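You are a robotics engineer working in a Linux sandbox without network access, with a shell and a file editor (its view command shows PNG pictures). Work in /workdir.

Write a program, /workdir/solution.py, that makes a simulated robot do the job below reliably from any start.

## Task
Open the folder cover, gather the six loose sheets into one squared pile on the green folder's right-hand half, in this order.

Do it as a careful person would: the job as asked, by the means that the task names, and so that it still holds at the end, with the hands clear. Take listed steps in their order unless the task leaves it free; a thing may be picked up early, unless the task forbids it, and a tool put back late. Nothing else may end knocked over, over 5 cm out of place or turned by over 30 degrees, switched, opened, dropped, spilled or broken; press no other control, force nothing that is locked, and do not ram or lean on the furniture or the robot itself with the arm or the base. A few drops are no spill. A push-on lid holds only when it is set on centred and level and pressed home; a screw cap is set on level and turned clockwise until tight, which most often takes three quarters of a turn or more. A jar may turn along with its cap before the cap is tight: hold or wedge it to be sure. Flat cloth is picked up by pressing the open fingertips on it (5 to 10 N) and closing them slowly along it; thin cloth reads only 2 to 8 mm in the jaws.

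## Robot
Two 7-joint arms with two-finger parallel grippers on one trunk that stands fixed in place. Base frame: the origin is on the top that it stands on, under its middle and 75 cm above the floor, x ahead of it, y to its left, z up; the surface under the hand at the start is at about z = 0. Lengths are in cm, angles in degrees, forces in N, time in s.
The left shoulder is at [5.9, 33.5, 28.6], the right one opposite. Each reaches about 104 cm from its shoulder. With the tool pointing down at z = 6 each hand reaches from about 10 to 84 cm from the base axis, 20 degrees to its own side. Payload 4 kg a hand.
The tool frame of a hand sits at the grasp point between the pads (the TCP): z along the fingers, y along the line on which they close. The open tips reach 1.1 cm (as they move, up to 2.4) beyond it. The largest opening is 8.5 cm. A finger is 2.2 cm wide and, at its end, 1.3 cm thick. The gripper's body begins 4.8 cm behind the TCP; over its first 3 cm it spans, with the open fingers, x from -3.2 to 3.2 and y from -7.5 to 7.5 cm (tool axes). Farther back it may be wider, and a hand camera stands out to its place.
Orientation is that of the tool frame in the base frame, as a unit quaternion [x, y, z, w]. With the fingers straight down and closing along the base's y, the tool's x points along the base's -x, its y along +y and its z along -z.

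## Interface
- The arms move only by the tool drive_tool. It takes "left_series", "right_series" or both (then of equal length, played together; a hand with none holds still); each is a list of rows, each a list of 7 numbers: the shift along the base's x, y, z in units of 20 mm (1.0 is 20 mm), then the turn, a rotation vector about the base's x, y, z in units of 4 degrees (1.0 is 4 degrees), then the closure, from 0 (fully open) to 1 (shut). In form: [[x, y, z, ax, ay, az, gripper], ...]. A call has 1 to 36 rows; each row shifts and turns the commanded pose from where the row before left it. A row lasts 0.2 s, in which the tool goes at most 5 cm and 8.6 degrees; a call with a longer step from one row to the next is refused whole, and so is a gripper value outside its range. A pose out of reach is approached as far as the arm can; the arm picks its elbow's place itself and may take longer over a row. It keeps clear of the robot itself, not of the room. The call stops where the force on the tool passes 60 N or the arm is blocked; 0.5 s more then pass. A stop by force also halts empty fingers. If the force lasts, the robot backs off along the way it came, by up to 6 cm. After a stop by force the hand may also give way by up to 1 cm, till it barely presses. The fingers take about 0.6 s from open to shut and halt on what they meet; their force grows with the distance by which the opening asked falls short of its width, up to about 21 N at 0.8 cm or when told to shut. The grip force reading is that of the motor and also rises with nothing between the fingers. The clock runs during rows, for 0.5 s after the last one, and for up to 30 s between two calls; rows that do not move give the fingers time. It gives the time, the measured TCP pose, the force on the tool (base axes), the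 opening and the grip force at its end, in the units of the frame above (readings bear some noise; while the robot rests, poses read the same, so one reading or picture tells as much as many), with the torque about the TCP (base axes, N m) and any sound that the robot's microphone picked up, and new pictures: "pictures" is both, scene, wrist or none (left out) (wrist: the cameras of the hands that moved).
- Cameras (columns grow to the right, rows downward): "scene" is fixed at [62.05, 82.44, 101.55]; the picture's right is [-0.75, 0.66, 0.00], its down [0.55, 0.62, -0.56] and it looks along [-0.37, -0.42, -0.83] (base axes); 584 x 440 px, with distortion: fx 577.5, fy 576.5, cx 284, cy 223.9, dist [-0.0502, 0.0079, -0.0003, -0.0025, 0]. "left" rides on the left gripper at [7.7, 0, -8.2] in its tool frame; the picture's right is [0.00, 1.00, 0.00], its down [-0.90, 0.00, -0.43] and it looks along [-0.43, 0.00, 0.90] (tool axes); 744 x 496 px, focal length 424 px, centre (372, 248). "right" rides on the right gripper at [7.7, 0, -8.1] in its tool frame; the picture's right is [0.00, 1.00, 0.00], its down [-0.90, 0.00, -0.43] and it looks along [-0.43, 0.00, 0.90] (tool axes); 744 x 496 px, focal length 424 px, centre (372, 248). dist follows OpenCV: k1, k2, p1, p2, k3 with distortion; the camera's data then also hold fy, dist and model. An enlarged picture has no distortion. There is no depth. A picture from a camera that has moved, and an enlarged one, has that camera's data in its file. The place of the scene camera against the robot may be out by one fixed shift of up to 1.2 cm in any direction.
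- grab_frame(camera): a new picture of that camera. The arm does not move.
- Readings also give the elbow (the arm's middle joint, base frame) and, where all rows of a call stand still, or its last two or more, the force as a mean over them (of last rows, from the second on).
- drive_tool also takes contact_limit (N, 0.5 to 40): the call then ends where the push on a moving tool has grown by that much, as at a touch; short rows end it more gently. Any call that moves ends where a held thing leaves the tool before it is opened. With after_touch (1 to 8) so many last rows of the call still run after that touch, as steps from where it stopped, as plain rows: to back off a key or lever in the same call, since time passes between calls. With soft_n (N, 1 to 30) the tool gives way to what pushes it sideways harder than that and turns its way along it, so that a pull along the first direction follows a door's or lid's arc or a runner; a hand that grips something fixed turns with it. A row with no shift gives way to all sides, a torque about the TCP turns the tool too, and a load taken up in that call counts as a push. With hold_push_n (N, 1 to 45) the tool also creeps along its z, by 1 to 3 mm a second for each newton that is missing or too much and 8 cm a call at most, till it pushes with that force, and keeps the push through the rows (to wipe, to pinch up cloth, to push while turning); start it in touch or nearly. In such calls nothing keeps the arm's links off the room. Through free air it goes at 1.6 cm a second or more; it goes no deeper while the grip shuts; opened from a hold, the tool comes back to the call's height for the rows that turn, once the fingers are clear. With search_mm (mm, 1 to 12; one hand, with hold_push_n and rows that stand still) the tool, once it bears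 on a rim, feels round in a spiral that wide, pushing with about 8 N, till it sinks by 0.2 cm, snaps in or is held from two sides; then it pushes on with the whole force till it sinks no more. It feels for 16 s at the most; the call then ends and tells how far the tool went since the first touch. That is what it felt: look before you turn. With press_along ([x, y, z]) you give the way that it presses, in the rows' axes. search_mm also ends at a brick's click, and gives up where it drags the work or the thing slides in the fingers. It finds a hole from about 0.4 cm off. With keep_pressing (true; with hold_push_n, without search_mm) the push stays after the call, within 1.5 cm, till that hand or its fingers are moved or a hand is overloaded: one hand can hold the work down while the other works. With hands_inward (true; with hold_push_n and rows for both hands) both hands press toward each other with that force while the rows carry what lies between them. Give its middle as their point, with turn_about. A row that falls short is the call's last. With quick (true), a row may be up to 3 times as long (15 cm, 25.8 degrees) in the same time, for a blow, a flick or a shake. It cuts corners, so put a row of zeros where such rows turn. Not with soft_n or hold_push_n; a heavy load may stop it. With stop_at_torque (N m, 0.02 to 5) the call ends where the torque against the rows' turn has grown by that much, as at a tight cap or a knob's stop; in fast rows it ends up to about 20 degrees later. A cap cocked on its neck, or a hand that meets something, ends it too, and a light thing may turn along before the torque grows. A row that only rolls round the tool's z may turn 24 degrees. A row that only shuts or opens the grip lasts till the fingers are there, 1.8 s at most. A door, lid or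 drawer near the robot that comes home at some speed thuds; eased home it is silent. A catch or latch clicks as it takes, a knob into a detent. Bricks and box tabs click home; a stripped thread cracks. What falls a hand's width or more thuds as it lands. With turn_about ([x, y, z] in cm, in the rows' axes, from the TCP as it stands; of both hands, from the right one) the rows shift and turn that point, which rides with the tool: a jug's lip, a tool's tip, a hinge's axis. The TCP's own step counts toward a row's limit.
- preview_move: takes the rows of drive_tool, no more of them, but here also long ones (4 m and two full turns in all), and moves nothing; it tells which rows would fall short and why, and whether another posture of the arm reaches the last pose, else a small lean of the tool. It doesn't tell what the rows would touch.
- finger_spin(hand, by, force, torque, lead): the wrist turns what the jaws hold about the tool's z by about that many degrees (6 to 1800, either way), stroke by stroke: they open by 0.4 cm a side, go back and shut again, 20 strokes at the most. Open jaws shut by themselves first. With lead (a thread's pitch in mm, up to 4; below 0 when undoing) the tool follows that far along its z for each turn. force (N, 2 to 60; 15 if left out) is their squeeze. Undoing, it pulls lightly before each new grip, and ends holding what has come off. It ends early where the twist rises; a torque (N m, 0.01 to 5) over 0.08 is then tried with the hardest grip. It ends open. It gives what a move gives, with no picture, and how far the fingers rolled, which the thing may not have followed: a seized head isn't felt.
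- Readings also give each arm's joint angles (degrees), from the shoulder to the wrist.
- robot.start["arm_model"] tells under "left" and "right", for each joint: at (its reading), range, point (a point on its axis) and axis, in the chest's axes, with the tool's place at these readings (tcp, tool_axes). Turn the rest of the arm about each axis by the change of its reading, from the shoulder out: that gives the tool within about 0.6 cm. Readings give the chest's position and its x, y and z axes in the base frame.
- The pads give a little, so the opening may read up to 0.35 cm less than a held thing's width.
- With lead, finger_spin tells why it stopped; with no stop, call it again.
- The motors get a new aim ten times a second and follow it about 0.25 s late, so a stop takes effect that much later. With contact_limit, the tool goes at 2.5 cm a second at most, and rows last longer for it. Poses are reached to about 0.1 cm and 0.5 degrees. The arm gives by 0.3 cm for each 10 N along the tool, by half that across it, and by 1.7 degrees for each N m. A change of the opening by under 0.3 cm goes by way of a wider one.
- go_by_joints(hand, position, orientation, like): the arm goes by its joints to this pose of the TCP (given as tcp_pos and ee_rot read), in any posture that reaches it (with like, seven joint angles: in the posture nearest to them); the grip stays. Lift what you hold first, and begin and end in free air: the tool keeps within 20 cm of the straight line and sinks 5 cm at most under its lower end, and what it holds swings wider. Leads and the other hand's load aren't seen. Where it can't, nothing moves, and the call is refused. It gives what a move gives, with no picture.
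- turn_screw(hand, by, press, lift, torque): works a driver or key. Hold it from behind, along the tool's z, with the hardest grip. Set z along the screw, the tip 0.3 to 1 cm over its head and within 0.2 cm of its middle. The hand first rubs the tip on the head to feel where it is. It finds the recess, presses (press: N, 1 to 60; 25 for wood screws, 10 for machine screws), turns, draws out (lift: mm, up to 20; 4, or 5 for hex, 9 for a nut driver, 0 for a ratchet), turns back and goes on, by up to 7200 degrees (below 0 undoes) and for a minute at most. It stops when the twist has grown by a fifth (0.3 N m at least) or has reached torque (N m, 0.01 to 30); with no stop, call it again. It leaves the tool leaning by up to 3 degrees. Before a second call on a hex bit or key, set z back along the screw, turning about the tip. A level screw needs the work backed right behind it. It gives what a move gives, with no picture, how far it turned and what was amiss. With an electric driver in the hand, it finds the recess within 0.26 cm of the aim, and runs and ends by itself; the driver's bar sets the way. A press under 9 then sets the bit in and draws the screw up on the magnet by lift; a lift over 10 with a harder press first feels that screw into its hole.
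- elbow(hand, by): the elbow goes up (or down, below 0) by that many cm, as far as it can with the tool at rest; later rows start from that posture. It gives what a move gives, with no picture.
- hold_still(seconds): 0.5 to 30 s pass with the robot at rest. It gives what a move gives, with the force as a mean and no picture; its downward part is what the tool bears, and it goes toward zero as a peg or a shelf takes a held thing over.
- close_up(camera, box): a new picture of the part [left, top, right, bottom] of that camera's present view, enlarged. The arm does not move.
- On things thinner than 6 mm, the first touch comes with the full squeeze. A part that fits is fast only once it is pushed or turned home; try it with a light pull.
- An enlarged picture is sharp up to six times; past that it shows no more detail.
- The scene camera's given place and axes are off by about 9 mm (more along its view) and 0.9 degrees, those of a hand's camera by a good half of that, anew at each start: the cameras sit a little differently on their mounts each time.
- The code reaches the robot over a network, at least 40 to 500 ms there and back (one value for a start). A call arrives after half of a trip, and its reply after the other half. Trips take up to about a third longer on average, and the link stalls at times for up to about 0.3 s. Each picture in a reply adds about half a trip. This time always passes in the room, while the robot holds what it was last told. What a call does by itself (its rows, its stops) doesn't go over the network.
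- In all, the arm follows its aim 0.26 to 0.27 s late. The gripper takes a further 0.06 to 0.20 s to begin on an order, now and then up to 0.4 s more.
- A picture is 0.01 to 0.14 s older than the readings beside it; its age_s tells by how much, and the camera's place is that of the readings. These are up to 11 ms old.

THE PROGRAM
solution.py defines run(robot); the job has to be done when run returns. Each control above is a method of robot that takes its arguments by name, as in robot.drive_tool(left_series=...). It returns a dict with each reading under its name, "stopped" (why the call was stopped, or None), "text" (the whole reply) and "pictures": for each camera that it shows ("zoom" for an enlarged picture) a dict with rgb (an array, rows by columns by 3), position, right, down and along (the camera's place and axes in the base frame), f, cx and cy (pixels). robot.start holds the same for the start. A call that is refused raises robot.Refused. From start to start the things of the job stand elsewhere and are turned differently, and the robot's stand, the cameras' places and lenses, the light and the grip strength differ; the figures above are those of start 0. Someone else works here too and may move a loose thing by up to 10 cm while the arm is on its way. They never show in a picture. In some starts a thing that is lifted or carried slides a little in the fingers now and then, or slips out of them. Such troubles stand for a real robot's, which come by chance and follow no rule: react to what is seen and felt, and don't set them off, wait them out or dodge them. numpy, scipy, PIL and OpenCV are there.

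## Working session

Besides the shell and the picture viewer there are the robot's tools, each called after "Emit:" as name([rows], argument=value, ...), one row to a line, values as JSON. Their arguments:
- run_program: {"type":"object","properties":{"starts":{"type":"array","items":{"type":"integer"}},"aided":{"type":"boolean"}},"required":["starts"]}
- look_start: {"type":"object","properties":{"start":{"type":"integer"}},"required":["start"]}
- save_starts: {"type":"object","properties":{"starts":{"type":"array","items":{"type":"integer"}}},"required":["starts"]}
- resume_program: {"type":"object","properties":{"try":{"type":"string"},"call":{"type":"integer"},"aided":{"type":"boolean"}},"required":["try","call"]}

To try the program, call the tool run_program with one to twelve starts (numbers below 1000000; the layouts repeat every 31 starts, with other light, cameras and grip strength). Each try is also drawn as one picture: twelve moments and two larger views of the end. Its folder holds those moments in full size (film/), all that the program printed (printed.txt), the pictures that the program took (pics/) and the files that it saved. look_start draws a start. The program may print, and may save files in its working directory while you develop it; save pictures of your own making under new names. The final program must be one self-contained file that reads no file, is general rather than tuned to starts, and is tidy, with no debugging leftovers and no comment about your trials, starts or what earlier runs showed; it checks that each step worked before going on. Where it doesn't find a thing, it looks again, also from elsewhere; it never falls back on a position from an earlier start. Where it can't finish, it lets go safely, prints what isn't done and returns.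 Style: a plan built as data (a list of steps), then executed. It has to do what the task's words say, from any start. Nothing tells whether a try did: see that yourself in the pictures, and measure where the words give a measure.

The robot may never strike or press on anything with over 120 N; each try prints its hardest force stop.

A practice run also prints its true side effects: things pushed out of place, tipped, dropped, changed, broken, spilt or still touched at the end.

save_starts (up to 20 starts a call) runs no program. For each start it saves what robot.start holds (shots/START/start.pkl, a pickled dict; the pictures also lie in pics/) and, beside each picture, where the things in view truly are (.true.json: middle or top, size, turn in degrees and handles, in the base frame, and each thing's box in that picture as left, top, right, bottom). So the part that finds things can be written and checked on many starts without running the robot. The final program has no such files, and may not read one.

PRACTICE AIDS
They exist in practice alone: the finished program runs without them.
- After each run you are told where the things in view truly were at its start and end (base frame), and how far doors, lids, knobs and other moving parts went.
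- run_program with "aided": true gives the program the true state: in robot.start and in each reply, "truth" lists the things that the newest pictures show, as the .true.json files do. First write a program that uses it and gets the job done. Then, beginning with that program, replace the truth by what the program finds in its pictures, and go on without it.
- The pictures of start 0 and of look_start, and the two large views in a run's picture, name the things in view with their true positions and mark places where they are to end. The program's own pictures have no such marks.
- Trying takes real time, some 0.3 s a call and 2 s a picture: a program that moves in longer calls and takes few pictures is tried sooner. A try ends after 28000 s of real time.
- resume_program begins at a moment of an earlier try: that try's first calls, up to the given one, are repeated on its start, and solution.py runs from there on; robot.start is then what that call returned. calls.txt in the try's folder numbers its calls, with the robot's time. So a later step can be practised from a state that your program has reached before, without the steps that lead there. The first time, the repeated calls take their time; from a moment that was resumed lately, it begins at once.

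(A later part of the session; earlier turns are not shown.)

```bash
cd /workdir; cat dev/aid.py; echo -----; cat dev/truth_eyes.py; echo ----; ls runs | tail -20; ls dev; wc dev/log*.txt
```

```text
import builtins,fcntl,time
_LOG=[None]
def print(*a,**k):
    if _LOG[0] is None: builtins.print(*a,**k)
    else:
        with open(_LOG[0],'a') as f: builtins.print(*a,**k,file=f)
def ticket(name='counter'):
    with open('/workdir/dev/'+name,'a+') as f:
        fcntl.flock(f,fcntl.LOCK_EX); f.seek(0); n=len(f.read()); f.write('x')
    return n
def setlog(k): builtins.print('log',k); _LOG[0]='/workdir/dev/log%s.txt'%k; open(_LOG[0],'w').close()
np.set_printoptions(precision=2,suppress=True,linewidth=200)
KNOWN={}
def T(b,name): return KNOWN[name]
def see(b,cam='scene'):
    o=b.robot.grab_frame(camera=cam); b.truth=o.get('truth') or []
    for t in b.truth: KNOWN[t['name']]=t
    return o['pictures'][cam]
def sheetpose(t):
    c=np.array(t['corners'])[:,:2]; e=[c[1]-c[0]+c[2]-c[3],c[2]-c[1]+c[3]-c[0]]; e=max(e,key=np.linalg.norm)
    return c.mean(0),wrap(heading(e),180)
def papers(b): return [t for t in b.truth if t['name']=='sheet of paper']
def shp(b,tag):
    see(b); print(tag,'t%.0f'%b.last['time_s'],' '.join('(%.2f %.2f a%.1f z%.1f)'%(*sheetpose(t)[0],sheetpose(t)[1],t['top_z']) for t in papers(b)))
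def fol(b,tag):
    see(b); c=T(b,'folder cover'); f=T(b,'green folder'); print(tag,'t%.0f'%b.last['time_s'],'cover',c['now'],'base',f['centre'][:2],f['yaw'],f['tilt'],'FL',b.force(L),'FR',b.force(R))
def rel(b,tag):
    see(b); f=T(b,'green folder'); c0=np.array(f['centre'][:2]); a=unit(f['yaw']+90); v=unit(f['yaw']+180); o=[]
    for t in papers(b):
        c,al=sheetpose(t); o.append('(%.2f %.2f a%.1f z%.1f-%.1f)'%((c-c0)@a,(c-c0)@v,(al-f['yaw'])%180-90,np.array(t['corners'])[:,2].min(),t['top_z']))
    print(tag,'t%.0f'%b.last['time_s'],'F',f['centre'][:2],f['yaw'],' '.join(o))
def allcorners(b): return np.array([t['corners'] for t in papers(b)])[...,:2].reshape(-1,2)
def extent(b,na):
    see(b); C=allcorners(b); n=unit(na); t=unit(na+90); u=C@n; v=C@t
    return n*(u.max()+u.min())/2+t*(v.max()+v.min())/2,np.ptp(u)
def pilepose(b):
    see(b); P=[sheetpose(t) for t in papers(b)]
    return np.mean([p[0] for p in P],0),np.mean([p[1] for p in P])
def folderpose(b):
    see(b); f=T(b,'green folder'); return np.array(f['centre'][:2]),f['yaw']
def elb(b,tag): print('   ',tag,'t%.0f'%b.last['time_s'],'R',b.place(R),np.round(b.last['right_joint angles']),'L',b.place(L),np.round(b.last['left_joint angles']))
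-----
class Eyes:
    def __init__(s,arms): s.b=arms
    def folder(s): return folderpose(s.b)
    def base(s): return folderpose(s.b)
    def paper(s):
        see(s.b); cs=[t['corners'] for t in papers(s.b)]
        if len(cs)<6:
            see(s.b,R); c2=[t['corners'] for t in papers(s.b)]; cs+=c2
        m=np.zeros((400,640),np.uint8)
        for c in cs: cv2.fillConvexPoly(m,np.round((np.array(c)[:,1::-1]+[60,0])*4).astype(np.int32),1)
        s.m=m; return np.argwhere(m)/4-[0,60]
    def paper_end(s,side,x):
        p=np.argwhere(cv2.erode(s.m,np.ones((52,22),np.uint8)))/4-[0,60]
        return p[np.argmax(side*p[:,1]-0.4*abs(p[:,0]-x))]
----
019_start89
020_start0
020_start120
020_start27
020_start58
020_start89
020_start9
021_start0
021_start1
021_start13
021_start2
021_start28
021_start9
022_start0
022_start124
022_start25
022_start31
022_start56
022_start62
022_start93
aid.py
check.py
counter
fake.py
kin.py
lg.sh
lib0.py
lib1.py
log0.txt
log1.txt
log2.txt
log3.txt
log4.txt
log5.txt
log6.txt
m0.png
m1.png
mont.py
motion.py
motion_v1.py
plan.py
rep.pkl
skills.py
tab.py
truth_eyes.py
v.png
v2.png
work.py
work_v1.py
   23   539  3080 dev/log0.txt
   12   269  1554 dev/log1.txt
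   19   515  2996 dev/log2.txt
   24   656  3746 dev/log3.txt
   26   573  3249 dev/log4.txt
   24   574  3284 dev/log5.txt
   21   530  3052 dev/log6.txt
  149  3656 20961 total
```

```bash
cd /workdir; for i in 0 1 2 3 4 5 6; do echo "=== $i"; cat dev/log$i.txt | cut -c1-260; done
```

```text
=== 0
{}
start t0 (42.80 31.50 a9.5 z0.1) (46.60 16.68 a12.0 z0.1) (47.90 -4.70 a-7.0 z0.1) (48.20 5.38 a2.4 z0.1) (38.00 23.50 a1.9 z0.2) (37.90 2.80 a2.5 z0.2)
    parked t11 R [17.11 -0.02 15.91] [ 82.  17.  14. 118.  -6.  46. -65.] L [32.9  43.24 47.2 ] [ -16.   -2.    5.   79.    0.  104. -159.]
drawn in t23 (42.20 33.23 a9.2 z0.1) (43.95 21.52 a5.7 z0.1) (41.73 6.28 a-7.3 z0.1) (43.25 13.45 a-1.4 z0.2) (35.95 29.45 a-4.6 z0.2) (32.75 11.65 a-0.6 z0.2)
closed 90 t60 (40.40 9.50 a-0.4 z0.1) (42.12 5.85 a1.0 z0.1) (40.15 3.70 a0.0 z0.1) (41.42 7.70 a2.7 z0.2) (35.33 9.28 a-6.3 z0.3) (31.20 3.70 a0.0 z0.3)
BRUSHED stopped in row 9 (right hand): the held 
stroke 90/14 t66 (40.10 8.40 a-0.4 z0.1) (41.80 5.00 a0.4 z0.1) (40.50 5.00 a0.0 z0.2) (41.70 8.35 a1.0 z0.2) (34.58 8.40 a-2.3 z0.3) (30.30 4.95 a0.2 z0.3)
stroke 90/5 t71 (41.20 7.05 a-0.2 z0.1) (41.90 6.25 a0.2 z0.1) (40.55 6.30 a0.0 z0.2) (41.95 7.05 a-0.2 z0.2) (34.65 7.00 a-3.5 z0.3) (29.10 6.20 a0.4 z0.3)
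stroke 90/0 t76 (41.13 6.70 a0.2 z1.1) (41.80 6.70 a0.2 z1.1) (40.45 6.70 a0.2 z1.1) (41.92 6.70 a0.2 z1.2) (34.35 6.67 a-0.1 z1.5) (28.30 6.65 a-0.2 z1.6)
closed 0 t101 (37.25 6.70 a0.0 z0.1) (37.95 6.70 a0.0 z0.1) (36.60 6.70 a0.0 z0.2) (37.95 6.70 a0.0 z0.2) (35.05 6.60 a0.0 z0.3) (35.05 6.45 a-0.2 z0.3)
BRUSHED stopped in row 9 (right hand): the held 
stroke 0/0 t107 (36.05 6.00 a0.0 z0.1) (36.55 6.00 a0.0 z0.1) (36.05 6.35 a-0.6 z0.2) (36.50 6.05 a-0.6 z0.2) (36.22 6.82 a-1.6 z0.3) (36.28 6.80 a-1.9 z0.3)
closed 90 t130 (35.95 6.25 a0.6 z0.1) (36.45 6.23 a0.5 z0.1) (36.00 6.60 a0.0 z0.2) (36.40 6.32 a-0.3 z0.2) (36.15 7.10 a-1.2 z0.3) (36.20 7.05 a-1.4 z0.3)
BRUSHED stopped in row 9 (right hand): the held 
stroke 90/3 t135 (35.95 6.25 a0.6 z0.1) (36.45 6.25 a0.6 z0.1) (36.05 6.60 a0.0 z0.2) (36.40 6.35 a-0.2 z0.2) (36.05 6.98 a-0.5 z0.3) (36.10 6.93 a-0.7 z0.3)
stroke 90/0 t140 (36.10 6.65 a0.2 z0.3) (36.60 6.65 a0.2 z0.3) (36.20 6.65 a0.2 z0.3) (36.60 6.65 a0.2 z0.4) (36.30 6.65 a0.2 z0.5) (36.33 6.65 a0.2 z0.5)
stroke 90/0 t145 (36.45 6.50 a0.2 z1.8) (36.95 6.50 a0.2 z1.9) (36.58 6.50 a0.2 z1.9) (37.00 6.50 a0.2 z2.0) (36.65 6.50 a0.2 z2.0) (36.75 6.50 a0.2 z2.0)
end -6 t150 (36.65 6.75 a0.2 z0.1) (37.20 6.75 a0.2 z0.1) (36.80 6.75 a0.2 z0.2) (37.25 6.75 a0.2 z0.2) (36.90 6.75 a0.2 z0.3) (37.00 6.75 a0.2 z0.3)
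end 6 t154 (36.65 6.75 a0.2 z0.1) (37.20 6.75 a0.2 z0.1) (36.80 6.75 a0.2 z0.2) (37.20 6.75 a0.2 z0.2) (36.90 6.75 a0.2 z0.3) (37.00 6.75 a0.2 z0.3)
end -6 t159 (36.65 6.75 a0.2 z0.1) (37.20 6.75 a0.2 z0.1) (36.80 6.75 a0.2 z0.2) (37.20 6.75 a0.2 z0.2) (36.90 6.75 a0.2 z0.3) (37.00 6.75 a0.2 z0.3)
closed 0 t181 (36.25 6.85 a-0.2 z0.1) (36.75 6.85 a-0.2 z0.1) (36.35 6.85 a-0.2 z0.2) (36.75 6.85 a-0.2 z0.2) (36.45 6.85 a-0.2 z0.3) (36.55 6.85 a-0.2 z0.3)
plain 0 t183 (36.20 6.90 a-0.4 z0.1) (36.55 6.90 a-0.4 z0.1) (36.15 6.90 a-0.4 z0.2) (36.55 6.90 a-0.4 z0.2) (36.20 6.90 a-0.4 z0.3) (36.30 6.90 a-0.4 z0.3)
free t186 (36.20 6.85 a-0.2 z0.1) (36.45 6.90 a-0.4 z0.1) (36.20 6.90 a-0.4 z0.2) (36.45 6.90 a-0.4 z0.2) (36.20 6.90 a-0.4 z0.3) (36.25 6.90 a-0.4 z0.3)
=== 1
{'gather': 'press'}
start t0 (42.80 31.50 a9.5 z0.1) (46.60 16.70 a12.1 z0.1) (47.90 -4.70 a-7.0 z0.1) (48.20 5.40 a2.5 z0.1) (38.00 23.50 a1.9 z0.2) (37.90 2.80 a2.5 z0.2)
    parked t11 R [17.07  0.   15.97] [ 82.  17.  13. 118.  -5.  46. -66.] L [16.34 65.88 42.3 ] [ -73.    4.   -1.   81.    0.   95. -107.]
drawn in t25 (42.22 33.20 a8.9 z0.1) (43.98 21.65 a6.4 z0.1) (41.67 6.28 a-7.6 z0.1) (43.30 13.45 a-1.4 z0.2) (35.90 29.55 a-4.4 z0.2) (32.80 11.65 a-1.0 z0.2)
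pressed t49 (39.75 17.78 a8.6 z0.1) (41.93 12.00 a6.0 z0.1) (39.83 5.63 a-7.4 z0.1) (41.40 11.60 a-0.8 z0.2) (33.35 14.12 a-4.7 z0.3) (30.83 10.85 a-0.2 z0.3)
closed 90 t68 (38.10 9.55 a-0.2 z0.1) (39.70 4.97 a0.9 z0.1) (37.85 3.70 a0.0 z0.2) (38.98 8.92 a4.0 z0.2) (31.02 9.60 a-2.3 z0.3) (28.60 6.20 a2.3 z0.4)
BRUSHED stopped in row 9 (left hand): the held t
stroke 90/14 t74 (37.15 8.25 a-0.2 z0.1) (38.80 5.05 a0.2 z0.1) (37.45 5.05 a0.2 z0.2) (38.30 8.25 a-0.2 z0.2) (29.75 8.30 a-1.2 z0.3) (27.65 5.50 a2.3 z0.4)
BRUSHED stopped in row 9 (right hand): the held 
stroke 90/5 t80 (35.20 7.15 a0.2 z0.1) (37.30 6.15 a1.4 z0.1) (35.98 6.15 a1.4 z0.2) (35.90 7.10 a-0.4 z0.2) (27.15 7.20 a-0.4 z0.3) (24.95 5.58 a4.2 z0.3)
stroke 90/0 t85 (33.45 6.55 a0.2 z1.3) (35.35 6.55 a0.2 z1.3) (33.97 6.55 a0.2 z1.4) (33.70 6.58 a-0.1 z1.6) (24.65 6.67 a-0.9 z1.7) (22.20 5.82 a4.3 z2.1)
REFUSED it found no way there; nothing moved {'left': array([  36.92,   18.83,    9.  , -270.  ,   -1.7 ,   -0.08,    0.  ]), 'right': array([ 36.9 ,  -5.53,   9.  , -89.76,  -1.62,   0.  ,   0.  ])}
=== 2
{'lean': 0, 'second': ()}
start t0 (42.80 31.50 a9.5 z0.1) (46.60 16.68 a12.0 z0.1) (47.90 -4.70 a-7.0 z0.1) (48.20 5.38 a2.4 z0.1) (38.00 23.50 a1.9 z0.2) (37.90 2.80 a2.5 z0.2)
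    parked t12 R [17.07 -0.06 15.98] [ 84.  17.  15. 118.  -6.  46. -65.] L [17.02 66.22 42.04] [ -58.    5.   16.   81.   -1.   95. -106.]
drawn in t26 (39.93 36.93 a8.6 z0.1) (42.27 24.43 a10.4 z0.1) (41.60 6.35 a-7.2 z0.1) (43.25 13.65 a0.2 z0.1) (33.85 31.43 a0.5 z0.2) (32.80 11.50 a0.0 z0.2)
closed 90 t65 (42.50 9.25 a22.2 z0.1) (43.62 7.12 a15.1 z0.1) (40.55 3.95 a0.2 z0.1) (41.88 7.95 a5.8 z0.2) (33.52 7.53 a-2.6 z0.3) (32.07 3.88 a2.0 z0.3)
stroke 90/14 t70 (47.05 9.20 a29.9 z0.5) (46.80 6.95 a8.9 z0.5) (43.33 4.70 a-0.4 z0.5) (44.60 7.90 a6.8 z0.9) (35.77 7.38 a-2.6 z1.0) (33.95 4.75 a0.6 z0.7)
stroke 90/5 t75 (45.20 9.97 a38.4 z1.1) (45.07 7.08 a4.4 z1.1) (40.80 6.00 a-0.6 z1.6) (42.22 6.98 a1.3 z1.7) (33.15 7.05 a-4.7 z1.8) (31.15 6.17 a1.5 z1.9)
stroke 90/0 t80 (46.62 11.58 a53.5 z2.2) (45.62 7.15 a2.5 z2.4) (41.60 6.65 a0.0 z2.8) (42.92 6.67 a0.1 z2.9) (33.02 6.62 a-0.3 z3.0) (30.52 6.65 a-0.2 z3.2)
STOP stopped in row 6 (left hand): the force on the tool passed its limit at 60 N (the readings are from after the stop); the commanded pose is now the mea [] {'left': array([66.8, 11.4,  5.5,  0.1, -1.6, -0.5,  0. ]), 'right': array([  13.3,   11.7,    2.4, -
closed 0 t108 (45.02 11.85 a53.6 z1.7) (43.73 7.35 a2.1 z1.9) (39.65 6.93 a-0.3 z2.2) (40.87 6.85 a0.6 z2.3) (34.88 6.65 a-1.4 z2.3) (34.88 6.45 a-1.4 z2.3)
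plain 0 t111 (43.65 11.78 a53.5 z1.7) (42.40 7.30 a2.0 z1.9) (38.32 6.80 a-0.4 z2.3) (39.53 6.77 a0.3 z2.4) (36.10 6.45 a-2.5 z2.4) (36.05 6.25 a-2.5 z2.4)
closed 90 t137 (44.78 5.85 a55.8 z5.3) (43.60 1.60 a8.5 z5.7) (39.65 0.83 a6.5 z6.1) (40.85 1.00 a6.6 z6.2) (37.17 0.60 a6.0 z6.2) (37.05 0.57 a5.7 z6.2)
stroke 90/3 t141 (51.22 6.82 a50.4 z5.9) (48.40 4.85 a4.7 z5.2) (44.72 4.48 a-0.3 z5.6) (45.85 4.55 a-0.2 z5.6) (41.95 4.47 a-0.1 z5.7) (41.73 4.53 a-0.1 z5.8)
stroke 90/0 t146 (51.62 6.92 a46.8 z4.6) (46.70 5.70 a5.1 z4.7) (42.67 5.95 a0.2 z5.5) (43.82 6.07 a0.1 z5.6) (39.90 6.15 a-0.2 z5.4) (39.70 6.35 a-0.4 z5.5)
stroke 90/0 t151 (52.25 7.65 a44.1 z3.8) (45.95 6.52 a3.2 z4.0) (43.47 6.75 a2.0 z5.6) (44.80 6.78 a1.9 z5.7) (41.12 6.67 a2.3 z5.7) (41.10 6.67 a2.2 z5.7)
end -6 t156 (58.58 7.87 a41.7 z4.0) (51.78 6.70 a2.8 z3.7) (49.17 6.78 a-0.3 z3.9) (50.47 6.78 a-0.3 z3.9) (46.77 6.78 a-0.3 z4.0) (46.77 6.78 a-0.3 z4.0)
end 6 t161 (47.15 7.65 a41.0 z3.7) (40.70 6.85 a1.4 z1.8) (38.30 6.85 a-1.4 z1.8) (39.60 6.80 a-1.4 z1.8) (35.93 6.85 a-1.4 z1.9) (35.90 6.85 a-1.4 z1.9)
end -6 t166 (58.83 8.40 a41.3 z4.1) (51.93 7.28 a1.8 z1.8) (49.50 7.28 a-0.9 z1.8) (50.80 7.22 a-0.9 z1.8) (47.10 7.28 a-0.9 z1.9) (47.10 7.28 a-0.9 z1.9)
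REFUSED it found no way there; nothing moved {'left': array([47.43, 20.23,  9.  , 90.  ,  0.16, -0.49,  0.  ]), 'right': array([  29.17,    6.33,    9.03, -179.89,    0.11,   -0.23,    0.  ])}
=== 3
{'gather': 'press', 'lean': 0, 'over': 0.2}
start t0 (42.80 31.50 a9.5 z0.1) (46.60 16.68 a12.0 z0.1) (47.90 -4.70 a-7.0 z0.1) (48.20 5.38 a2.4 z0.1) (38.00 23.50 a1.9 z0.2) (37.90 2.80 a2.5 z0.2)
    parked t11 R [16.95  0.1  15.98] [ 84.  17.  15. 118.  -6.  46. -64.] L [17.36 65.73 44.67] [ -72.    5.   -1.   76.    0.   99. -109.]
drawn in t25 (41.80 33.40 a9.9 z0.1) (43.55 22.15 a9.3 z0.1) (41.65 6.35 a-7.1 z0.1) (43.30 13.50 a-0.8 z0.2) (35.10 29.55 a-1.4 z0.2) (32.83 11.60 a-0.8 z0.2)
pressed t49 (40.05 18.05 a10.1 z0.1) (41.87 12.75 a8.3 z0.1) (40.08 5.90 a-7.4 z0.1) (41.65 11.97 a-0.5 z0.2) (33.38 14.25 a-1.4 z0.3) (31.05 10.95 a0.2 z0.3)
closed 90 t68 (38.25 9.60 a0.0 z0.1) (39.40 5.25 a1.4 z0.1) (38.05 3.90 a0.0 z0.2) (39.23 9.10 a2.7 z0.2) (30.93 9.65 a-1.0 z0.3) (28.65 6.35 a0.6 z0.4)
stroke 90/14 t77 (37.40 8.05 a-0.2 z0.1) (38.45 5.05 a0.2 z0.1) (37.50 5.05 a0.2 z0.2) (38.20 8.00 a-0.4 z0.2) (29.60 8.10 a-1.2 z0.3) (27.23 5.05 a0.2 z0.4)
stroke 90/5 t82 (35.20 6.75 a0.2 z0.1) (37.05 6.62 a2.2 z0.5) (36.12 6.60 a2.3 z0.6) (35.73 6.65 a-1.4 z0.7) (26.95 6.85 a-1.4 z0.8) (24.20 5.97 a3.8 z0.5)
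stroke 90/0 t86 (35.48 6.67 a0.1 z2.6) (37.35 6.62 a0.5 z2.7) (36.35 6.62 a0.5 z2.7) (35.85 6.62 a0.5 z2.8) (26.68 6.62 a0.5 z2.7) (23.52 5.95 a4.5 z2.9)
SHORT  ["right hand out of reach, approached as far as the arm can: row 2 (row 2: the arm would meet the robot's body; short by 0.7 cm and 0.0 degrees)"] {'left': array([54.6,  6.1,  5.4, -0.1,  0.2,  0. ,  0. ]), 'right': array([   5.9,    5.9,    6.1, -180.3
closed 0 t112 (35.80 6.67 a-0.3 z0.1) (37.70 6.70 a0.0 z0.1) (36.73 6.70 a0.0 z0.2) (36.25 6.70 a0.0 z0.2) (27.35 6.72 a0.1 z0.3) (24.25 6.08 a4.2 z0.3)
stroke 0/0 t118 (35.75 6.65 a0.6 z0.2) (36.50 6.55 a0.2 z2.2) (36.27 6.55 a0.6 z2.9) (35.88 6.60 a0.8 z3.9) (28.42 6.98 a0.1 z1.4) (25.38 6.30 a4.1 z1.6)
closed 90 t138 (34.92 6.60 a0.8 z0.1) (36.20 6.55 a0.2 z0.1) (35.75 6.55 a0.6 z0.2) (35.40 6.55 a1.0 z0.2) (27.50 6.92 a0.3 z1.8) (24.43 6.13 a4.0 z2.1)
stroke 90/3 t143 (34.92 6.62 a0.3 z0.9) (36.20 6.55 a-0.2 z0.9) (35.75 6.58 a0.1 z0.9) (35.38 6.58 a0.1 z1.1) (27.60 6.77 a-1.4 z2.5) (24.43 6.20 a1.7 z2.8)
stroke 90/0 t147 (35.12 6.50 a0.4 z1.7) (36.40 6.45 a0.0 z1.8) (36.02 6.38 a-0.1 z1.9) (35.65 6.38 a-0.1 z2.0) (27.80 6.58 a-1.4 z2.9) (24.62 6.10 a1.5 z3.2)
stroke 90/0 t151 (34.25 6.83 a1.1 z1.4) (35.52 6.80 a0.8 z1.6) (35.10 6.65 a0.2 z1.7) (35.12 6.60 a-0.2 z1.7) (27.18 6.73 a-0.9 z2.8) (23.95 6.28 a1.8 z3.1)
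end -6 t156 (40.30 7.10 a1.9 z0.1) (41.58 7.05 a1.7 z0.1) (41.15 6.95 a1.0 z0.2) (41.25 6.87 a0.7 z0.2) (33.20 6.90 a-0.4 z2.0) (29.97 6.38 a2.6 z2.3)
SHORT  ['left hand out of reach, approached as far as the arm can: row 8 (row 8: joint 4 at its end (1 is at the shoulder); short by 0.1 cm and 0.0 degrees)'] {'left': array([26.2, 19.2,  1. , 90.1,  0.3,  1.3,  0. ]), 'right': array([ 26.8,  -6.1,   0.9, -89.
end 6 t158 (31.60 7.80 a7.7 z0.1) (32.92 7.88 a7.4 z0.1) (32.50 7.72 a6.9 z0.2) (32.55 7.62 a6.5 z0.2) (24.57 6.90 a5.6 z2.0) (21.40 5.97 a8.4 z2.3)
BRUSHED stopped in row 7 (right hand): the held 
end -6 t163 (40.50 7.40 a1.9 z0.1) (41.75 7.35 a1.7 z0.1) (41.35 7.20 a1.2 z0.2) (41.40 7.15 a0.6 z0.2) (33.05 7.20 a-0.8 z1.9) (29.82 6.67 a2.2 z2.2)
closed 0 t187 (36.55 8.60 a0.0 z0.1) (37.80 8.55 a-0.2 z0.1) (37.40 8.40 a-0.8 z0.2) (37.48 8.30 a-1.2 z0.2) (34.85 7.72 a-0.5 z1.9) (35.08 6.75 a1.7 z2.3)
plain 0 t189 (36.40 8.72 a-0.3 z0.3) (36.45 8.68 a-0.1 z0.5) (36.38 8.65 a-0.6 z0.6) (36.45 8.52 a-1.1 z0.8) (36.23 8.03 a-0.1 z2.1) (36.35 7.03 a1.5 z2.9)
free t192 (36.20 8.75 a-0.2 z0.1) (36.20 8.70 a0.0 z0.1) (36.15 8.60 a-0.4 z0.2) (36.20 8.50 a-0.8 z0.2) (36.05 8.00 a0.0 z1.9) (36.08 7.02 a1.6 z2.5)
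=== 4
{'over': 0.0, 'slow': 2, 'second': ()}
start t0 (42.80 31.50 a9.5 z0.1) (46.60 16.70 a12.1 z0.1) (47.90 -4.70 a-7.0 z0.1) (48.20 5.40 a2.5 z0.1) (38.00 23.50 a1.9 z0.2) (37.90 2.80 a2.5 z0.2)
    parked t11 R [17.   -0.07 16.03] [ 83.  17.  14. 118.  -6.  46. -65.] L [37.26 48.44 42.75] [  -4.    4.   26.   80.   -2.   96. -151.]
drawn in t22 (42.30 33.17 a8.8 z0.1) (43.92 21.90 a7.2 z0.1) (41.72 6.30 a-7.4 z0.1) (43.30 13.60 a-1.9 z0.2) (35.70 29.77 a-3.8 z0.2) (32.75 11.90 a-1.5 z0.2)
closed 90 t58 (40.55 9.60 a0.0 z0.1) (42.05 5.85 a1.7 z0.1) (40.05 3.75 a0.2 z0.1) (41.40 7.80 a1.9 z0.2) (35.02 9.40 a-5.6 z0.3) (31.00 3.65 a0.2 z0.3)
stroke 90/14 t64 (39.05 8.30 a0.0 z0.1) (40.60 4.85 a1.4 z0.1) (38.95 4.75 a0.2 z0.2) (40.30 8.30 a0.4 z0.2) (32.55 8.35 a-0.6 z0.3) (28.35 4.55 a2.1 z0.3)
stroke 90/5 t71 (38.20 7.00 a0.0 z0.1) (38.95 6.30 a0.4 z0.1) (37.20 6.35 a-0.2 z0.2) (38.35 7.00 a0.0 z0.2) (30.57 7.15 a-2.1 z0.3) (25.38 5.85 a2.9 z0.3)
BRUSHED stopped in row 9 (right hand): the held 
stroke 90/0 t79 (38.10 6.80 a-0.4 z0.1) (38.65 6.50 a0.0 z0.1) (37.00 6.50 a-0.4 z0.2) (38.10 6.85 a-0.2 z0.2) (30.38 6.95 a-1.9 z0.5) (24.97 6.02 a3.2 z0.4)
closed 0 t105 (37.00 6.85 a-0.2 z0.1) (37.65 6.50 a0.0 z0.1) (35.95 6.53 a-0.3 z0.2) (37.10 6.85 a-0.2 z0.2) (35.15 7.10 a-1.2 z0.3) (35.10 5.20 a0.4 z0.3)
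plain 0 t106 (36.20 6.75 a-0.2 z0.1) (36.73 6.35 a0.2 z0.1) (36.10 6.50 a-0.4 z0.2) (36.70 6.75 a0.2 z0.2) (36.20 7.25 a-1.0 z0.3) (36.25 5.35 a0.6 z0.3)
closed 90 t128 (36.20 6.75 a-0.2 z0.1) (36.70 6.35 a0.2 z0.1) (36.15 6.50 a-0.4 z0.2) (36.70 6.75 a0.2 z0.2) (36.22 7.25 a-1.0 z0.3) (36.30 5.58 a0.1 z0.3)
BRUSHED stopped in row 8 (left hand): the held t
stroke 90/3 t135 (36.15 6.80 a-0.4 z0.1) (36.65 6.40 a0.0 z0.1) (36.12 6.50 a-0.4 z0.2) (36.65 6.75 a-0.2 z0.2) (36.05 7.00 a0.0 z0.3) (36.10 6.40 a-0.4 z0.3)
BRUSHED stopped in row 9 (left hand): the held t
stroke 90/0 t142 (36.00 6.75 a0.2 z0.1) (36.55 6.60 a0.0 z0.1) (35.95 6.70 a-0.4 z0.2) (36.55 6.80 a0.4 z0.2) (36.00 6.80 a0.4 z0.3) (36.10 6.60 a-0.4 z0.3)
stroke 90/0 t149 (36.05 6.60 a0.0 z0.1) (36.60 6.50 a-0.4 z0.1) (36.05 6.55 a-0.6 z0.2) (36.60 6.60 a0.0 z0.2) (36.05 6.60 a0.2 z0.3) (36.07 6.53 a-0.3 z0.3)
end -6 t153 (36.15 6.75 a0.6 z0.1) (36.70 6.65 a0.2 z0.1) (36.05 6.70 a0.0 z0.2) (36.65 6.75 a0.6 z0.2) (36.10 6.75 a0.6 z0.3) (36.10 6.65 a0.2 z0.3)
BRUSHED stopped in row 4 (right hand): the held 
end 6 t159 (36.15 6.70 a0.4 z0.1) (36.70 6.65 a0.2 z0.1) (36.05 6.70 a0.0 z0.2) (36.65 6.70 a0.4 z0.2) (36.10 6.75 a0.6 z0.3) (36.10 6.65 a0.2 z0.3)
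BRUSHED stopped in row 6 (left hand): the held t
end -6 t164 (36.15 6.70 a0.4 z0.1) (36.70 6.65 a0.2 z0.1) (36.05 6.70 a0.0 z0.2) (36.65 6.70 a0.4 z0.2) (36.10 6.75 a0.6 z0.3) (36.10 6.65 a0.2 z0.3)
BRUSHED stopped in row 3 (right hand): the held 
closed 0 t186 (36.15 6.70 a0.4 z0.1) (36.70 6.65 a0.2 z0.1) (36.05 6.70 a0.0 z0.2) (36.65 6.70 a0.4 z0.2) (36.10 6.75 a0.6 z0.3) (36.10 6.65 a0.2 z0.3)
plain 0 t188 (36.05 6.75 a0.6 z0.1) (36.55 6.65 a0.2 z0.1) (35.95 6.70 a0.0 z0.2) (36.55 6.75 a0.6 z0.2) (36.05 6.75 a0.6 z0.3) (36.05 6.70 a0.0 z0.3)
free t190 (36.05 6.75 a0.6 z0.1) (36.55 6.65 a0.2 z0.1) (35.95 6.70 a0.0 z0.2) (36.55 6.75 a0.6 z0.2) (36.05 6.73 a0.5 z0.3) (36.10 6.65 a0.2 z0.3)
=== 5
{'gather': 'press', 'lean': -2, 'narrow': 0.5, 'second': ()}
start t0 (42.80 31.50 a9.5 z0.1) (46.60 16.68 a12.0 z0.1) (47.90 -4.70 a-7.0 z0.1) (48.20 5.38 a2.4 z0.1) (38.00 23.50 a1.9 z0.2) (37.90 2.80 a2.5 z0.2)
    parked t11 R [16.96 -0.11 16.  ] [ 83.  17.  15. 118.  -6.  46. -65.] L [39.12 49.15 42.92] [ -12.    7.   17.   76.   -2.   97. -151.]
drawn in t23 (40.00 36.95 a8.3 z0.1) (42.55 23.90 a9.9 z0.1) (41.65 6.40 a-7.1 z0.1) (43.30 13.65 a-0.2 z0.2) (34.25 31.00 a0.0 z0.2) (32.80 11.65 a-0.2 z0.2)
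pressed t47 (38.60 17.27 a8.2 z0.1) (41.15 12.85 a9.7 z0.3) (39.90 5.85 a-7.6 z0.1) (41.60 11.60 a-0.8 z0.2) (32.85 12.60 a-0.8 z0.3) (31.00 10.90 a0.8 z0.3)
closed 90 t67 (36.80 9.50 a-0.4 z0.1) (38.95 6.85 a6.6 z0.2) (37.90 3.90 a-0.4 z0.1) (39.13 8.85 a2.9 z0.3) (30.30 9.15 a1.4 z0.3) (28.52 7.35 a2.9 z0.4)
stroke 90/14 t72 (35.80 8.25 a-0.2 z0.1) (38.05 5.90 a6.0 z0.2) (37.48 4.75 a0.6 z0.3) (38.15 8.05 a0.6 z0.3) (29.10 8.15 a-1.0 z0.3) (27.20 6.40 a0.8 z0.4)
stroke 90/5 t76 (36.00 7.45 a-0.2 z0.6) (38.20 6.42 a3.8 z0.7) (37.38 5.90 a0.8 z0.7) (37.38 7.00 a0.0 z0.7) (28.17 7.10 a-1.9 z0.8) (25.90 6.10 a1.2 z1.1)
stroke 90/0 t81 (36.50 7.15 a-2.1 z0.9) (39.07 6.68 a2.2 z1.5) (38.02 6.40 a0.0 z1.6) (37.75 6.78 a-0.1 z2.2) (28.00 6.80 a-0.4 z2.4) (25.35 6.30 a3.3 z2.0)
closed 0 t108 (35.38 8.38 a-3.0 z0.7) (37.60 6.35 a1.0 z0.7) (36.50 6.05 a-1.4 z0.7) (36.30 6.53 a-1.8 z0.8) (35.02 6.12 a0.3 z0.8) (35.08 4.75 a0.6 z0.8)
plain 0 t110 (36.42 8.90 a-1.6 z0.8) (36.55 6.50 a0.0 z0.8) (36.40 6.28 a-2.0 z0.9) (36.48 6.72 a-2.6 z0.9) (36.25 6.25 a0.2 z1.1) (36.30 4.90 a0.4 z1.2)
closed 90 t134 (36.18 8.75 a-1.4 z0.7) (36.30 6.35 a0.2 z0.7) (36.17 6.15 a-1.7 z0.7) (36.20 6.62 a-2.2 z0.8) (36.02 6.15 a0.2 z0.8) (36.08 4.77 a0.5 z0.8)
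stroke 90/3 t138 (37.38 6.95 a1.4 z0.6) (37.33 6.25 a1.4 z0.7) (36.97 6.40 a-0.8 z0.7) (36.97 6.70 a-0.8 z0.8) (36.67 6.65 a0.2 z0.8) (36.60 6.72 a-0.5 z0.8)
stroke 90/0 t143 (37.88 6.55 a0.6 z0.7) (37.43 6.10 a0.8 z0.7) (37.05 6.33 a-1.1 z0.8) (37.12 6.50 a0.0 z1.6) (36.97 6.53 a0.1 z1.8) (36.85 6.53 a0.1 z1.9)
stroke 90/0 t147 (38.05 6.50 a0.4 z0.9) (37.62 6.05 a0.6 z1.0) (37.23 6.25 a-1.4 z1.1) (37.92 6.63 a-0.1 z2.5) (37.82 6.58 a-0.3 z2.5) (37.77 6.58 a-0.3 z2.6)
end -6 t152 (44.12 6.15 a0.6 z0.8) (43.70 5.70 a0.8 z1.0) (43.25 5.90 a-1.2 z1.1) (44.02 6.55 a-0.2 z1.2) (43.88 6.60 a-0.4 z1.2) (43.83 6.55 a-0.6 z1.3)
BRUSHED stopped in row 4 (left hand): the held t
end 6 t158 (32.62 6.45 a3.7 z0.5) (32.10 6.00 a4.4 z0.6) (31.70 6.20 a2.3 z0.7) (32.42 6.50 a2.3 z0.7) (32.33 6.47 a2.2 z0.7) (32.23 6.45 a2.1 z0.8)
BRUSHED stopped in row 4 (right hand): the held 
end -6 t164 (42.65 6.55 a5.2 z2.2) (42.52 6.35 a6.3 z2.5) (42.10 6.55 a4.3 z2.9) (42.75 6.60 a4.1 z3.0) (42.65 6.58 a4.0 z3.1) (42.60 6.63 a3.8 z3.1)
BRUSHED stopped in row 3 (left hand): the held t
closed 0 t188 (39.62 7.55 a3.7 z0.5) (39.50 7.33 a4.7 z0.6) (39.10 7.50 a2.7 z0.6) (39.70 7.55 a2.5 z0.7) (39.62 7.53 a2.4 z0.7) (39.60 7.57 a2.2 z0.7)
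plain 0 t190 (38.62 7.85 a2.3 z0.6) (38.50 7.63 a3.4 z0.7) (38.22 7.75 a1.4 z0.7) (38.75 7.85 a1.0 z0.8) (38.62 7.85 a1.0 z0.8) (38.60 7.90 a0.8 z0.8)
free t193 (38.55 7.85 a2.1 z0.5) (38.40 7.65 a3.3 z0.6) (38.20 7.75 a1.4 z0.6) (38.67 7.85 a1.0 z0.7) (38.58 7.85 a1.0 z0.7) (38.53 7.90 a0.8 z0.7)
=== 6
{'lean': 0, 'force': 6, 'over': 0.2, 'first': (10, 0, 0)}
start t0 (42.80 31.50 a9.5 z0.1) (46.60 16.68 a12.0 z0.1) (47.90 -4.70 a-7.0 z0.1) (48.20 5.38 a2.4 z0.1) (38.00 23.50 a1.9 z0.2) (37.90 2.80 a2.5 z0.2)
    parked t12 R [16.93 -0.04 15.94] [ 83.  17.  14. 118.  -6.  46. -65.] L [16.38 65.85 41.73] [ -80.    4.   -9.   82.    1.   94. -108.]
drawn in t26 (42.10 33.17 a9.0 z0.1) (43.90 21.68 a6.9 z0.1) (41.62 6.38 a-7.3 z0.1) (43.30 13.45 a-1.0 z0.2) (35.75 29.50 a-3.9 z0.2) (32.78 11.60 a-0.8 z0.2)
closed 90 t64 (40.25 9.50 a0.0 z0.1) (41.85 5.67 a2.0 z0.1) (40.05 3.75 a0.2 z0.1) (41.35 7.75 a3.9 z0.2) (34.92 9.25 a-6.2 z0.3) (31.12 3.65 a1.7 z0.3)
stroke 90/10 t70 (39.85 7.90 a-0.8 z0.1) (41.95 5.60 a0.8 z0.1) (40.55 5.53 a-0.1 z0.2) (41.25 7.90 a1.5 z0.2) (34.43 7.80 a-5.2 z0.3) (30.55 5.32 a3.6 z0.3)
stroke 90/0 t74 (41.05 7.95 a-1.7 z0.2) (43.05 6.67 a0.1 z0.9) (41.75 6.67 a0.1 z0.9) (41.85 7.85 a2.3 z1.0) (35.12 7.63 a-5.7 z1.2) (30.15 6.60 a0.0 z2.4)
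stroke 90/0 t79 (40.55 8.15 a0.6 z0.5) (42.60 6.92 a2.4 z1.4) (41.35 6.85 a2.3 z1.4) (41.35 8.05 a4.3 z1.4) (34.92 7.85 a-6.0 z1.7) (28.90 6.57 a0.3 z3.9)
closed 0 t105 (35.77 9.50 a-3.1 z0.4) (37.70 7.80 a-0.4 z0.5) (36.42 7.85 a-0.6 z0.5) (36.70 10.00 a0.8 z0.6) (35.52 10.20 a-3.9 z0.7) (35.27 7.85 a2.5 z0.8)
stroke 0/0 t114 (36.15 10.35 a0.2 z2.2) (36.25 8.62 a-0.3 z2.3) (36.10 8.50 a0.4 z2.3) (36.10 10.62 a0.5 z2.3) (36.12 11.60 a0.4 z2.5) (36.18 9.68 a0.5 z2.8)
closed 90 t138 (36.48 8.15 a-0.2 z0.3) (36.52 6.40 a-0.4 z0.4) (36.52 6.25 a0.2 z0.5) (36.55 8.25 a0.2 z0.5) (36.58 8.30 a0.4 z0.6) (36.75 6.32 a0.5 z0.6)
stroke 90/3 t143 (35.70 6.50 a0.4 z0.5) (35.73 6.37 a-1.3 z0.6) (35.72 6.40 a-1.2 z0.6) (35.65 6.50 a0.0 z0.7) (35.62 6.45 a0.2 z0.7) (35.73 6.45 a0.2 z0.7)
stroke 90/0 t148 (34.65 6.62 a-0.3 z1.4) (34.58 6.42 a-1.3 z1.9) (34.55 6.45 a-1.2 z2.0) (34.52 6.52 a-0.1 z2.0) (34.38 6.52 a-0.3 z2.1) (34.50 6.55 a0.0 z3.1)
BRUSHED stopped in row 7 (left hand): the held t
stroke 90/0 t153 (35.75 7.10 a-5.2 z1.0) (34.35 5.78 a-1.8 z1.1) (34.33 5.85 a-1.7 z1.1) (34.27 5.95 a-0.6 z1.2) (34.15 6.00 a-0.8 z1.3) (34.50 6.50 a-2.1 z1.9)
end -6 t158 (41.73 7.45 a-7.0 z0.3) (40.35 5.25 a-1.7 z0.7) (40.35 5.28 a-1.6 z0.8) (40.25 5.35 a-0.6 z0.8) (40.18 5.35 a-0.6 z0.9) (40.65 6.05 a-2.9 z0.9)
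end 6 t163 (29.90 7.80 a-6.0 z0.4) (28.35 4.85 a-1.7 z0.7) (28.35 4.90 a-1.5 z0.8) (28.27 4.95 a-0.6 z0.8) (28.18 5.00 a-0.8 z0.9) (28.67 5.65 a-2.9 z1.0)
end -6 t168 (41.85 7.65 a-6.2 z0.4) (40.45 5.05 a-1.7 z0.7) (40.45 5.05 a-1.7 z0.8) (40.38 5.15 a-0.6 z0.8) (40.27 5.15 a-0.6 z0.9) (40.77 5.80 a-2.9 z0.9)
closed 0 t191 (38.33 7.55 a-2.9 z0.6) (37.40 2.67 a2.0 z0.9) (37.38 2.75 a2.1 z0.9) (37.30 2.78 a3.2 z1.0) (37.17 2.80 a3.1 z1.0) (37.62 3.50 a0.8 z1.1)
plain 0 t194 (36.85 6.90 a-0.4 z1.1) (36.92 1.92 a1.1 z1.5) (36.90 2.00 a1.2 z1.6) (36.95 2.08 a1.7 z1.7) (36.90 2.05 a1.4 z1.8) (36.88 2.80 a0.4 z1.9)
free t197 (36.85 6.90 a-0.4 z0.5) (36.88 1.90 a1.2 z1.0) (36.88 1.98 a1.3 z1.0) (36.90 2.05 a1.7 z1.1) (36.85 2.05 a1.4 z1.1) (36.85 2.80 a0.4 z1.1)
```

```bash
cd /workdir; ls runs; ls runs/022_start0 runs/022_start0/film; tail -5 runs/022_start0/calls.txt; grep -n "def " dev/lib0.py dev/lib1.py dev/skills.py dev/work_v1.py | cut -c1-150
```

```text
002_start1
004_start0
005_start0
006_start0
007_start0
007_start31
007_start62
007_start93
008_start0
008_start124
008_start31
008_start62
008_start93
009_start0
009_start31
009_start62
009_start93
010_start0
010_start27
010_start31
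010_start62
011_start0
011_start28
011_start9
012_start0
012_start9
013_start27
013_start28
013_start9
014_start0
014_start13
014_start25
014_start27
014_start9
015_start10
015_start27
015_start28
015_start9
016_start27
017_start27
018_start27
018_start9
019_start120
019_start27
019_start58
019_start89
020_start0
020_start120
020_start27
020_start58
020_start89
020_start9
021_start0
021_start1
021_start13
021_start2
021_start28
021_start9
022_start0
022_start124
022_start25
022_start31
022_start56
022_start62
022_start93
runs/022_start0:
calls.txt
film
film.png
pics
printed.txt
solution.py

runs/022_start0/film:
00_0s.png
01_17s.png
02_24s.png
03_59s.png
04_66s.png
05_89s.png
06_101s.png
07_119s.png
08_136s.png
09_154s.png
10_176s.png
11_186s.png
70 183.2 s drive_tool
71 183.4 s grab_frame
72 185.0 s drive_tool
73 186.1 s drive_tool
74 186.3 s grab_frame
dev/lib0.py:3:def down(yaw=0.0, lean=0.0, roll=0.0):
dev/lib0.py:7:    def __init__(s,robot):
dev/lib0.py:9:    def pos(s,h): return np.array(s.last[h+'_tcp_pos'],float)
dev/lib0.py:10:    def rot(s,h): return Rot.from_quat(s.last[h+'_ee_rot'])
dev/lib0.py:11:    def force(s,h): return np.array(s.last[h+'_contact_force'],float)
dev/lib0.py:12:    def show(s,h,tag=''):
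dev/lib0.py:15:    def rows(s,h,way,step=4.0,turn=8.0,p=None,r=None):
dev/lib0.py:26:    def play(s,h,rows,**kw):
dev/lib0.py:33:    def go(s,h,p=None,r=None,g=None,n=1,step=4.0,turn=8.0,**kw):
dev/lib0.py:35:    def path(s,h,way,step=4.0,turn=8.0,**kw):
dev/lib0.py:37:    def pic(s,cam):
dev/lib0.py:39:def proj(p,P):
dev/lib0.py:42:def zoom_at(robot,cam,p,P,k=6):
dev/lib0.py:46:def sheets(tr,tag=''):
dev/lib0.py:49:def folder(tr,tag=''):
dev/lib1.py:4:def U(a): a=np.radians(a); return np.array([np.cos(a),np.sin(a)])
dev/lib1.py:5:def ang(v): return float(np.degrees(np.arctan2(v[1],v[0])))
dev/lib1.py:6:def down(yaw=0.0, lean=0.0, roll=0.0):
dev/lib1.py:8:def unwrap(h,p,yaw):
dev/lib1.py:10:def ticket():
dev/lib1.py:16:    def __init__(s,robot):
dev/lib1.py:21:    def pos(s,h): return np.array(s.last[h+'_tcp_pos'],float)
dev/lib1.py:22:    def rot(s,h): return Rot.from_quat(s.last[h+'_ee_rot'])
dev/lib1.py:23:    def force(s,h): return np.array(s.last.get(h+'_mean force',s.last[h+'_contact_force']),float)
dev/lib1.py:24:    def show(s,h,tag=''):
dev/lib1.py:27:    def rows(s,h,way,step=4.0,turn=8.0,sync=True):
dev/lib1.py:44:    def play(s,h,rows,**kw):
dev/lib1.py:50:    def path(s,h,way,step=4.0,turn=8.0,sync=True,**kw): return s.play(h,s.rows(h,way,step,turn,sync),**kw)
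dev/lib1.py:51:    def go(s,h,**w): return s.path(h,[w])
dev/lib1.py:52:    def touch(s,h,z,lim=2,n=6): return s.path(h,[dict(z=z,n=n)],contact_limit=lim)
dev/lib1.py:53:    def pic(s,cam):
dev/lib1.py:55:def proj(p,P):
dev/lib1.py:58:def zoom_at(robot,cam,p,P,k=6):
dev/lib1.py:63:def sheetpose(t):
dev/lib1.py:66:def sheets(tr,tag=''):
dev/lib1.py:72:def folder(tr,tag=''):
dev/lib1.py:78:def tipz(g): return np.interp(g,[0,.25,.5,.75,1],[1.05,1.78,2.22,2.42,2.42])
dev/lib1.py:81:def print(*a,**k):
dev/lib1.py:85:def begin():
dev/lib1.py:87:def gap(g): return float(np.interp(g,[0,.25,.5,.75,1],[8.53,6.51,4.39,2.24,0.0]))
dev/lib1.py:88:def toe(P,na,tilt,g,side=1,**k):
dev/lib1.py:92:def park(b): b.go('right',p=[25,-10,52])
dev/lib1.py:94:def _p2(s,h,way,step=4.0,turn=8.0,sync=None,**kw):
dev/lib1.py:101:def drag(b,h,p,yaw,d,f=3):
dev/lib1.py:104:def _p3(s,h,way,step=4.0,turn=8.0,sync=None,**kw):
dev/lib1.py:111:def fence(b,h,p,na,dist,f=2,yawflip=False,speed=1.0):
dev/lib1.py:115:def allcorners(tr): return np.array([t['corners'] for t in tr if t['name']=='sheet of paper'])
dev/lib1.py:116:def both(b,wl,wr,**kw):
dev/lib1.py:127:def T(tr,name): return [t for t in tr if t['name']==name][0]
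dev/lib1.py:128:def cover_of(tr):
dev/lib1.py:131:def setlog(k): _LOG[0]='/workdir/dev/log%d.txt'%k; open(_LOG[0],'w').close()
dev/lib1.py:132:def st(b,tag,h='left'):
dev/lib1.py:136:def shp(b,tag):
dev/lib1.py:142:def fk(model,q):
dev/lib1.py:149:def clamp(b,c,na,gap0):
dev/lib1.py:153:def jog(b,na,gapto,amp,cyc,share=0.5):
dev/lib1.py:156:def unclamp(b,na):
dev/lib1.py:158:def extent(b,na):
dev/lib1.py:161:def pilepose(b):
dev/lib1.py:164:def corners(b,c,a,sg,g,m0,plan):
dev/lib1.py:167:    def at(m): return u*sg*(14.85+m)+v*(10.5+m)-out*(gap(g)/2-1.1)
dev/lib1.py:178:def place(b,c,na,half,g):
dev/lib1.py:182:def spread(b,c,na,half,g0,over,f=5,dg=0.06,tag='spread'):
dev/lib1.py:188:def back(b,na,d=1.0,z=5):
dev/lib1.py:190:def fol(b,tag):
dev/lib1.py:192:def arc(p,n,a,u,r,phi): return np.array([*(p+a*u+n*r*np.cos(np.radians(phi))),0.3+r*np.sin(np.radians(phi))])
dev/lib1.py:193:def open_cover(b,tilt=10,g=0.5,over=0.4):
dev/lib1.py:207:    def mid(r,f,t,g): return dict(p=arc(p,n,a,9,r,f),yaw=na-90,roll=t,g=g)
dev/lib1.py:214:def press2(b,c,al,half=11,off=-4.5):
dev/lib1.py:216:def hold_folder(b,q,yaw):
dev/lib1.py:218:def rel(b,tag):
dev/skills.py:3:def drag(b,h,p,yaw,d,f=3):
dev/skills.py:6:def place(b,c,na,half,g):
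dev/skills.py:10:def spread(b,c,na,half,g0=0.6,over=0.1,f=5,dg=0.06):
dev/skills.py:15:def back(b,na,d=1.0,z=5):
dev/skills.py:17:def arc(p,n,a,u,r,phi): return np.array([*(p+a*u+n*r*np.cos(np.radians(phi))),0.3+r*np.sin(np.radians(phi))])
dev/skills.py:18:def open_cover(b,tilt=10,g=0.5,over=0.4,u=-6,ul=9):
dev/skills.py:30:    def mid(r,f,t,g,**k): return D(at=arc(p,n,a,ul,r,f),yaw=na-90,roll=t,grip=g,**k)
dev/skills.py:37:def square(b,c,to):
dev/skills.py:44:def press2(c,al,half=11,off=-4.5): return [c+unit(al)*s*half+unit(al+90)*off for s in (1,-1)]
dev/skills.py:45:def hold_folder(b,q,yaw):
dev/skills.py:47:def transfer(b,k):
dev/skills.py:52:    def carry(poses,tag):
dev/skills.py:58:    def lift(): b.move([D(z=8)],[D(z=8)]); rel(b,'lifted')
dev/skills.py:59:    def fence_to(v1):
dev/skills.py:65:    def pdrag(off,parts):
dev/skills.py:82:def gatherC(b,to=0):
dev/skills.py:88:def turn2(b,r,by,f,mid=65,grip=1):
dev/skills.py:94:def swing(b,goal=45):
dev/work_v1.py:11:    def __init__(self, robot):
dev/work_v1.py:17:    def swing_elbow(self, goal):
dev/work_v1.py:26:    def rise(self, z=8):
dev/work_v1.py:29:    def land(self, spots, grip=0.0, surface=0.0, force=4, lean=0):
dev/work_v1.py:38:    def slide(self, force, **ways):
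dev/work_v1.py:42:    def sweep(self):
dev/work_v1.py:59:    def drag_folder(self, centre, goal):
dev/work_v1.py:66:    def turn_folder(self, centre, yaw, by):
dev/work_v1.py:83:    def place_folder(self):
dev/work_v1.py:96:    def open_cover(self, tilt=10):
dev/work_v1.py:103:        def arc(offset, radius, angle):
dev/work_v1.py:106:        def lifter(point, tilt, **more):
dev/work_v1.py:109:        def receiver(radius, angle, grip):
dev/work_v1.py:145:    def fences(self, centre, axis, half, grip=0.0):
dev/work_v1.py:149:    def close_in(self, centre, axis, half, force=None):
dev/work_v1.py:154:    def spread(self, centre, axis, half):
dev/work_v1.py:163:    def let_go(self, axis, by=1.0):
dev/work_v1.py:167:    def square(self):
dev/work_v1.py:194:    def transfer(self):
dev/work_v1.py:209:            def spot(c, a):
```

```bash
cd /workdir; grep -il "lift" runs/*/printed.txt | head -20; for f in $(grep -il "lift" runs/*/printed.txt | head -12); do echo "== $f"; grep -i "lift" $f | cut -c1-230 | head -5; done
```

```text
(no output)
```

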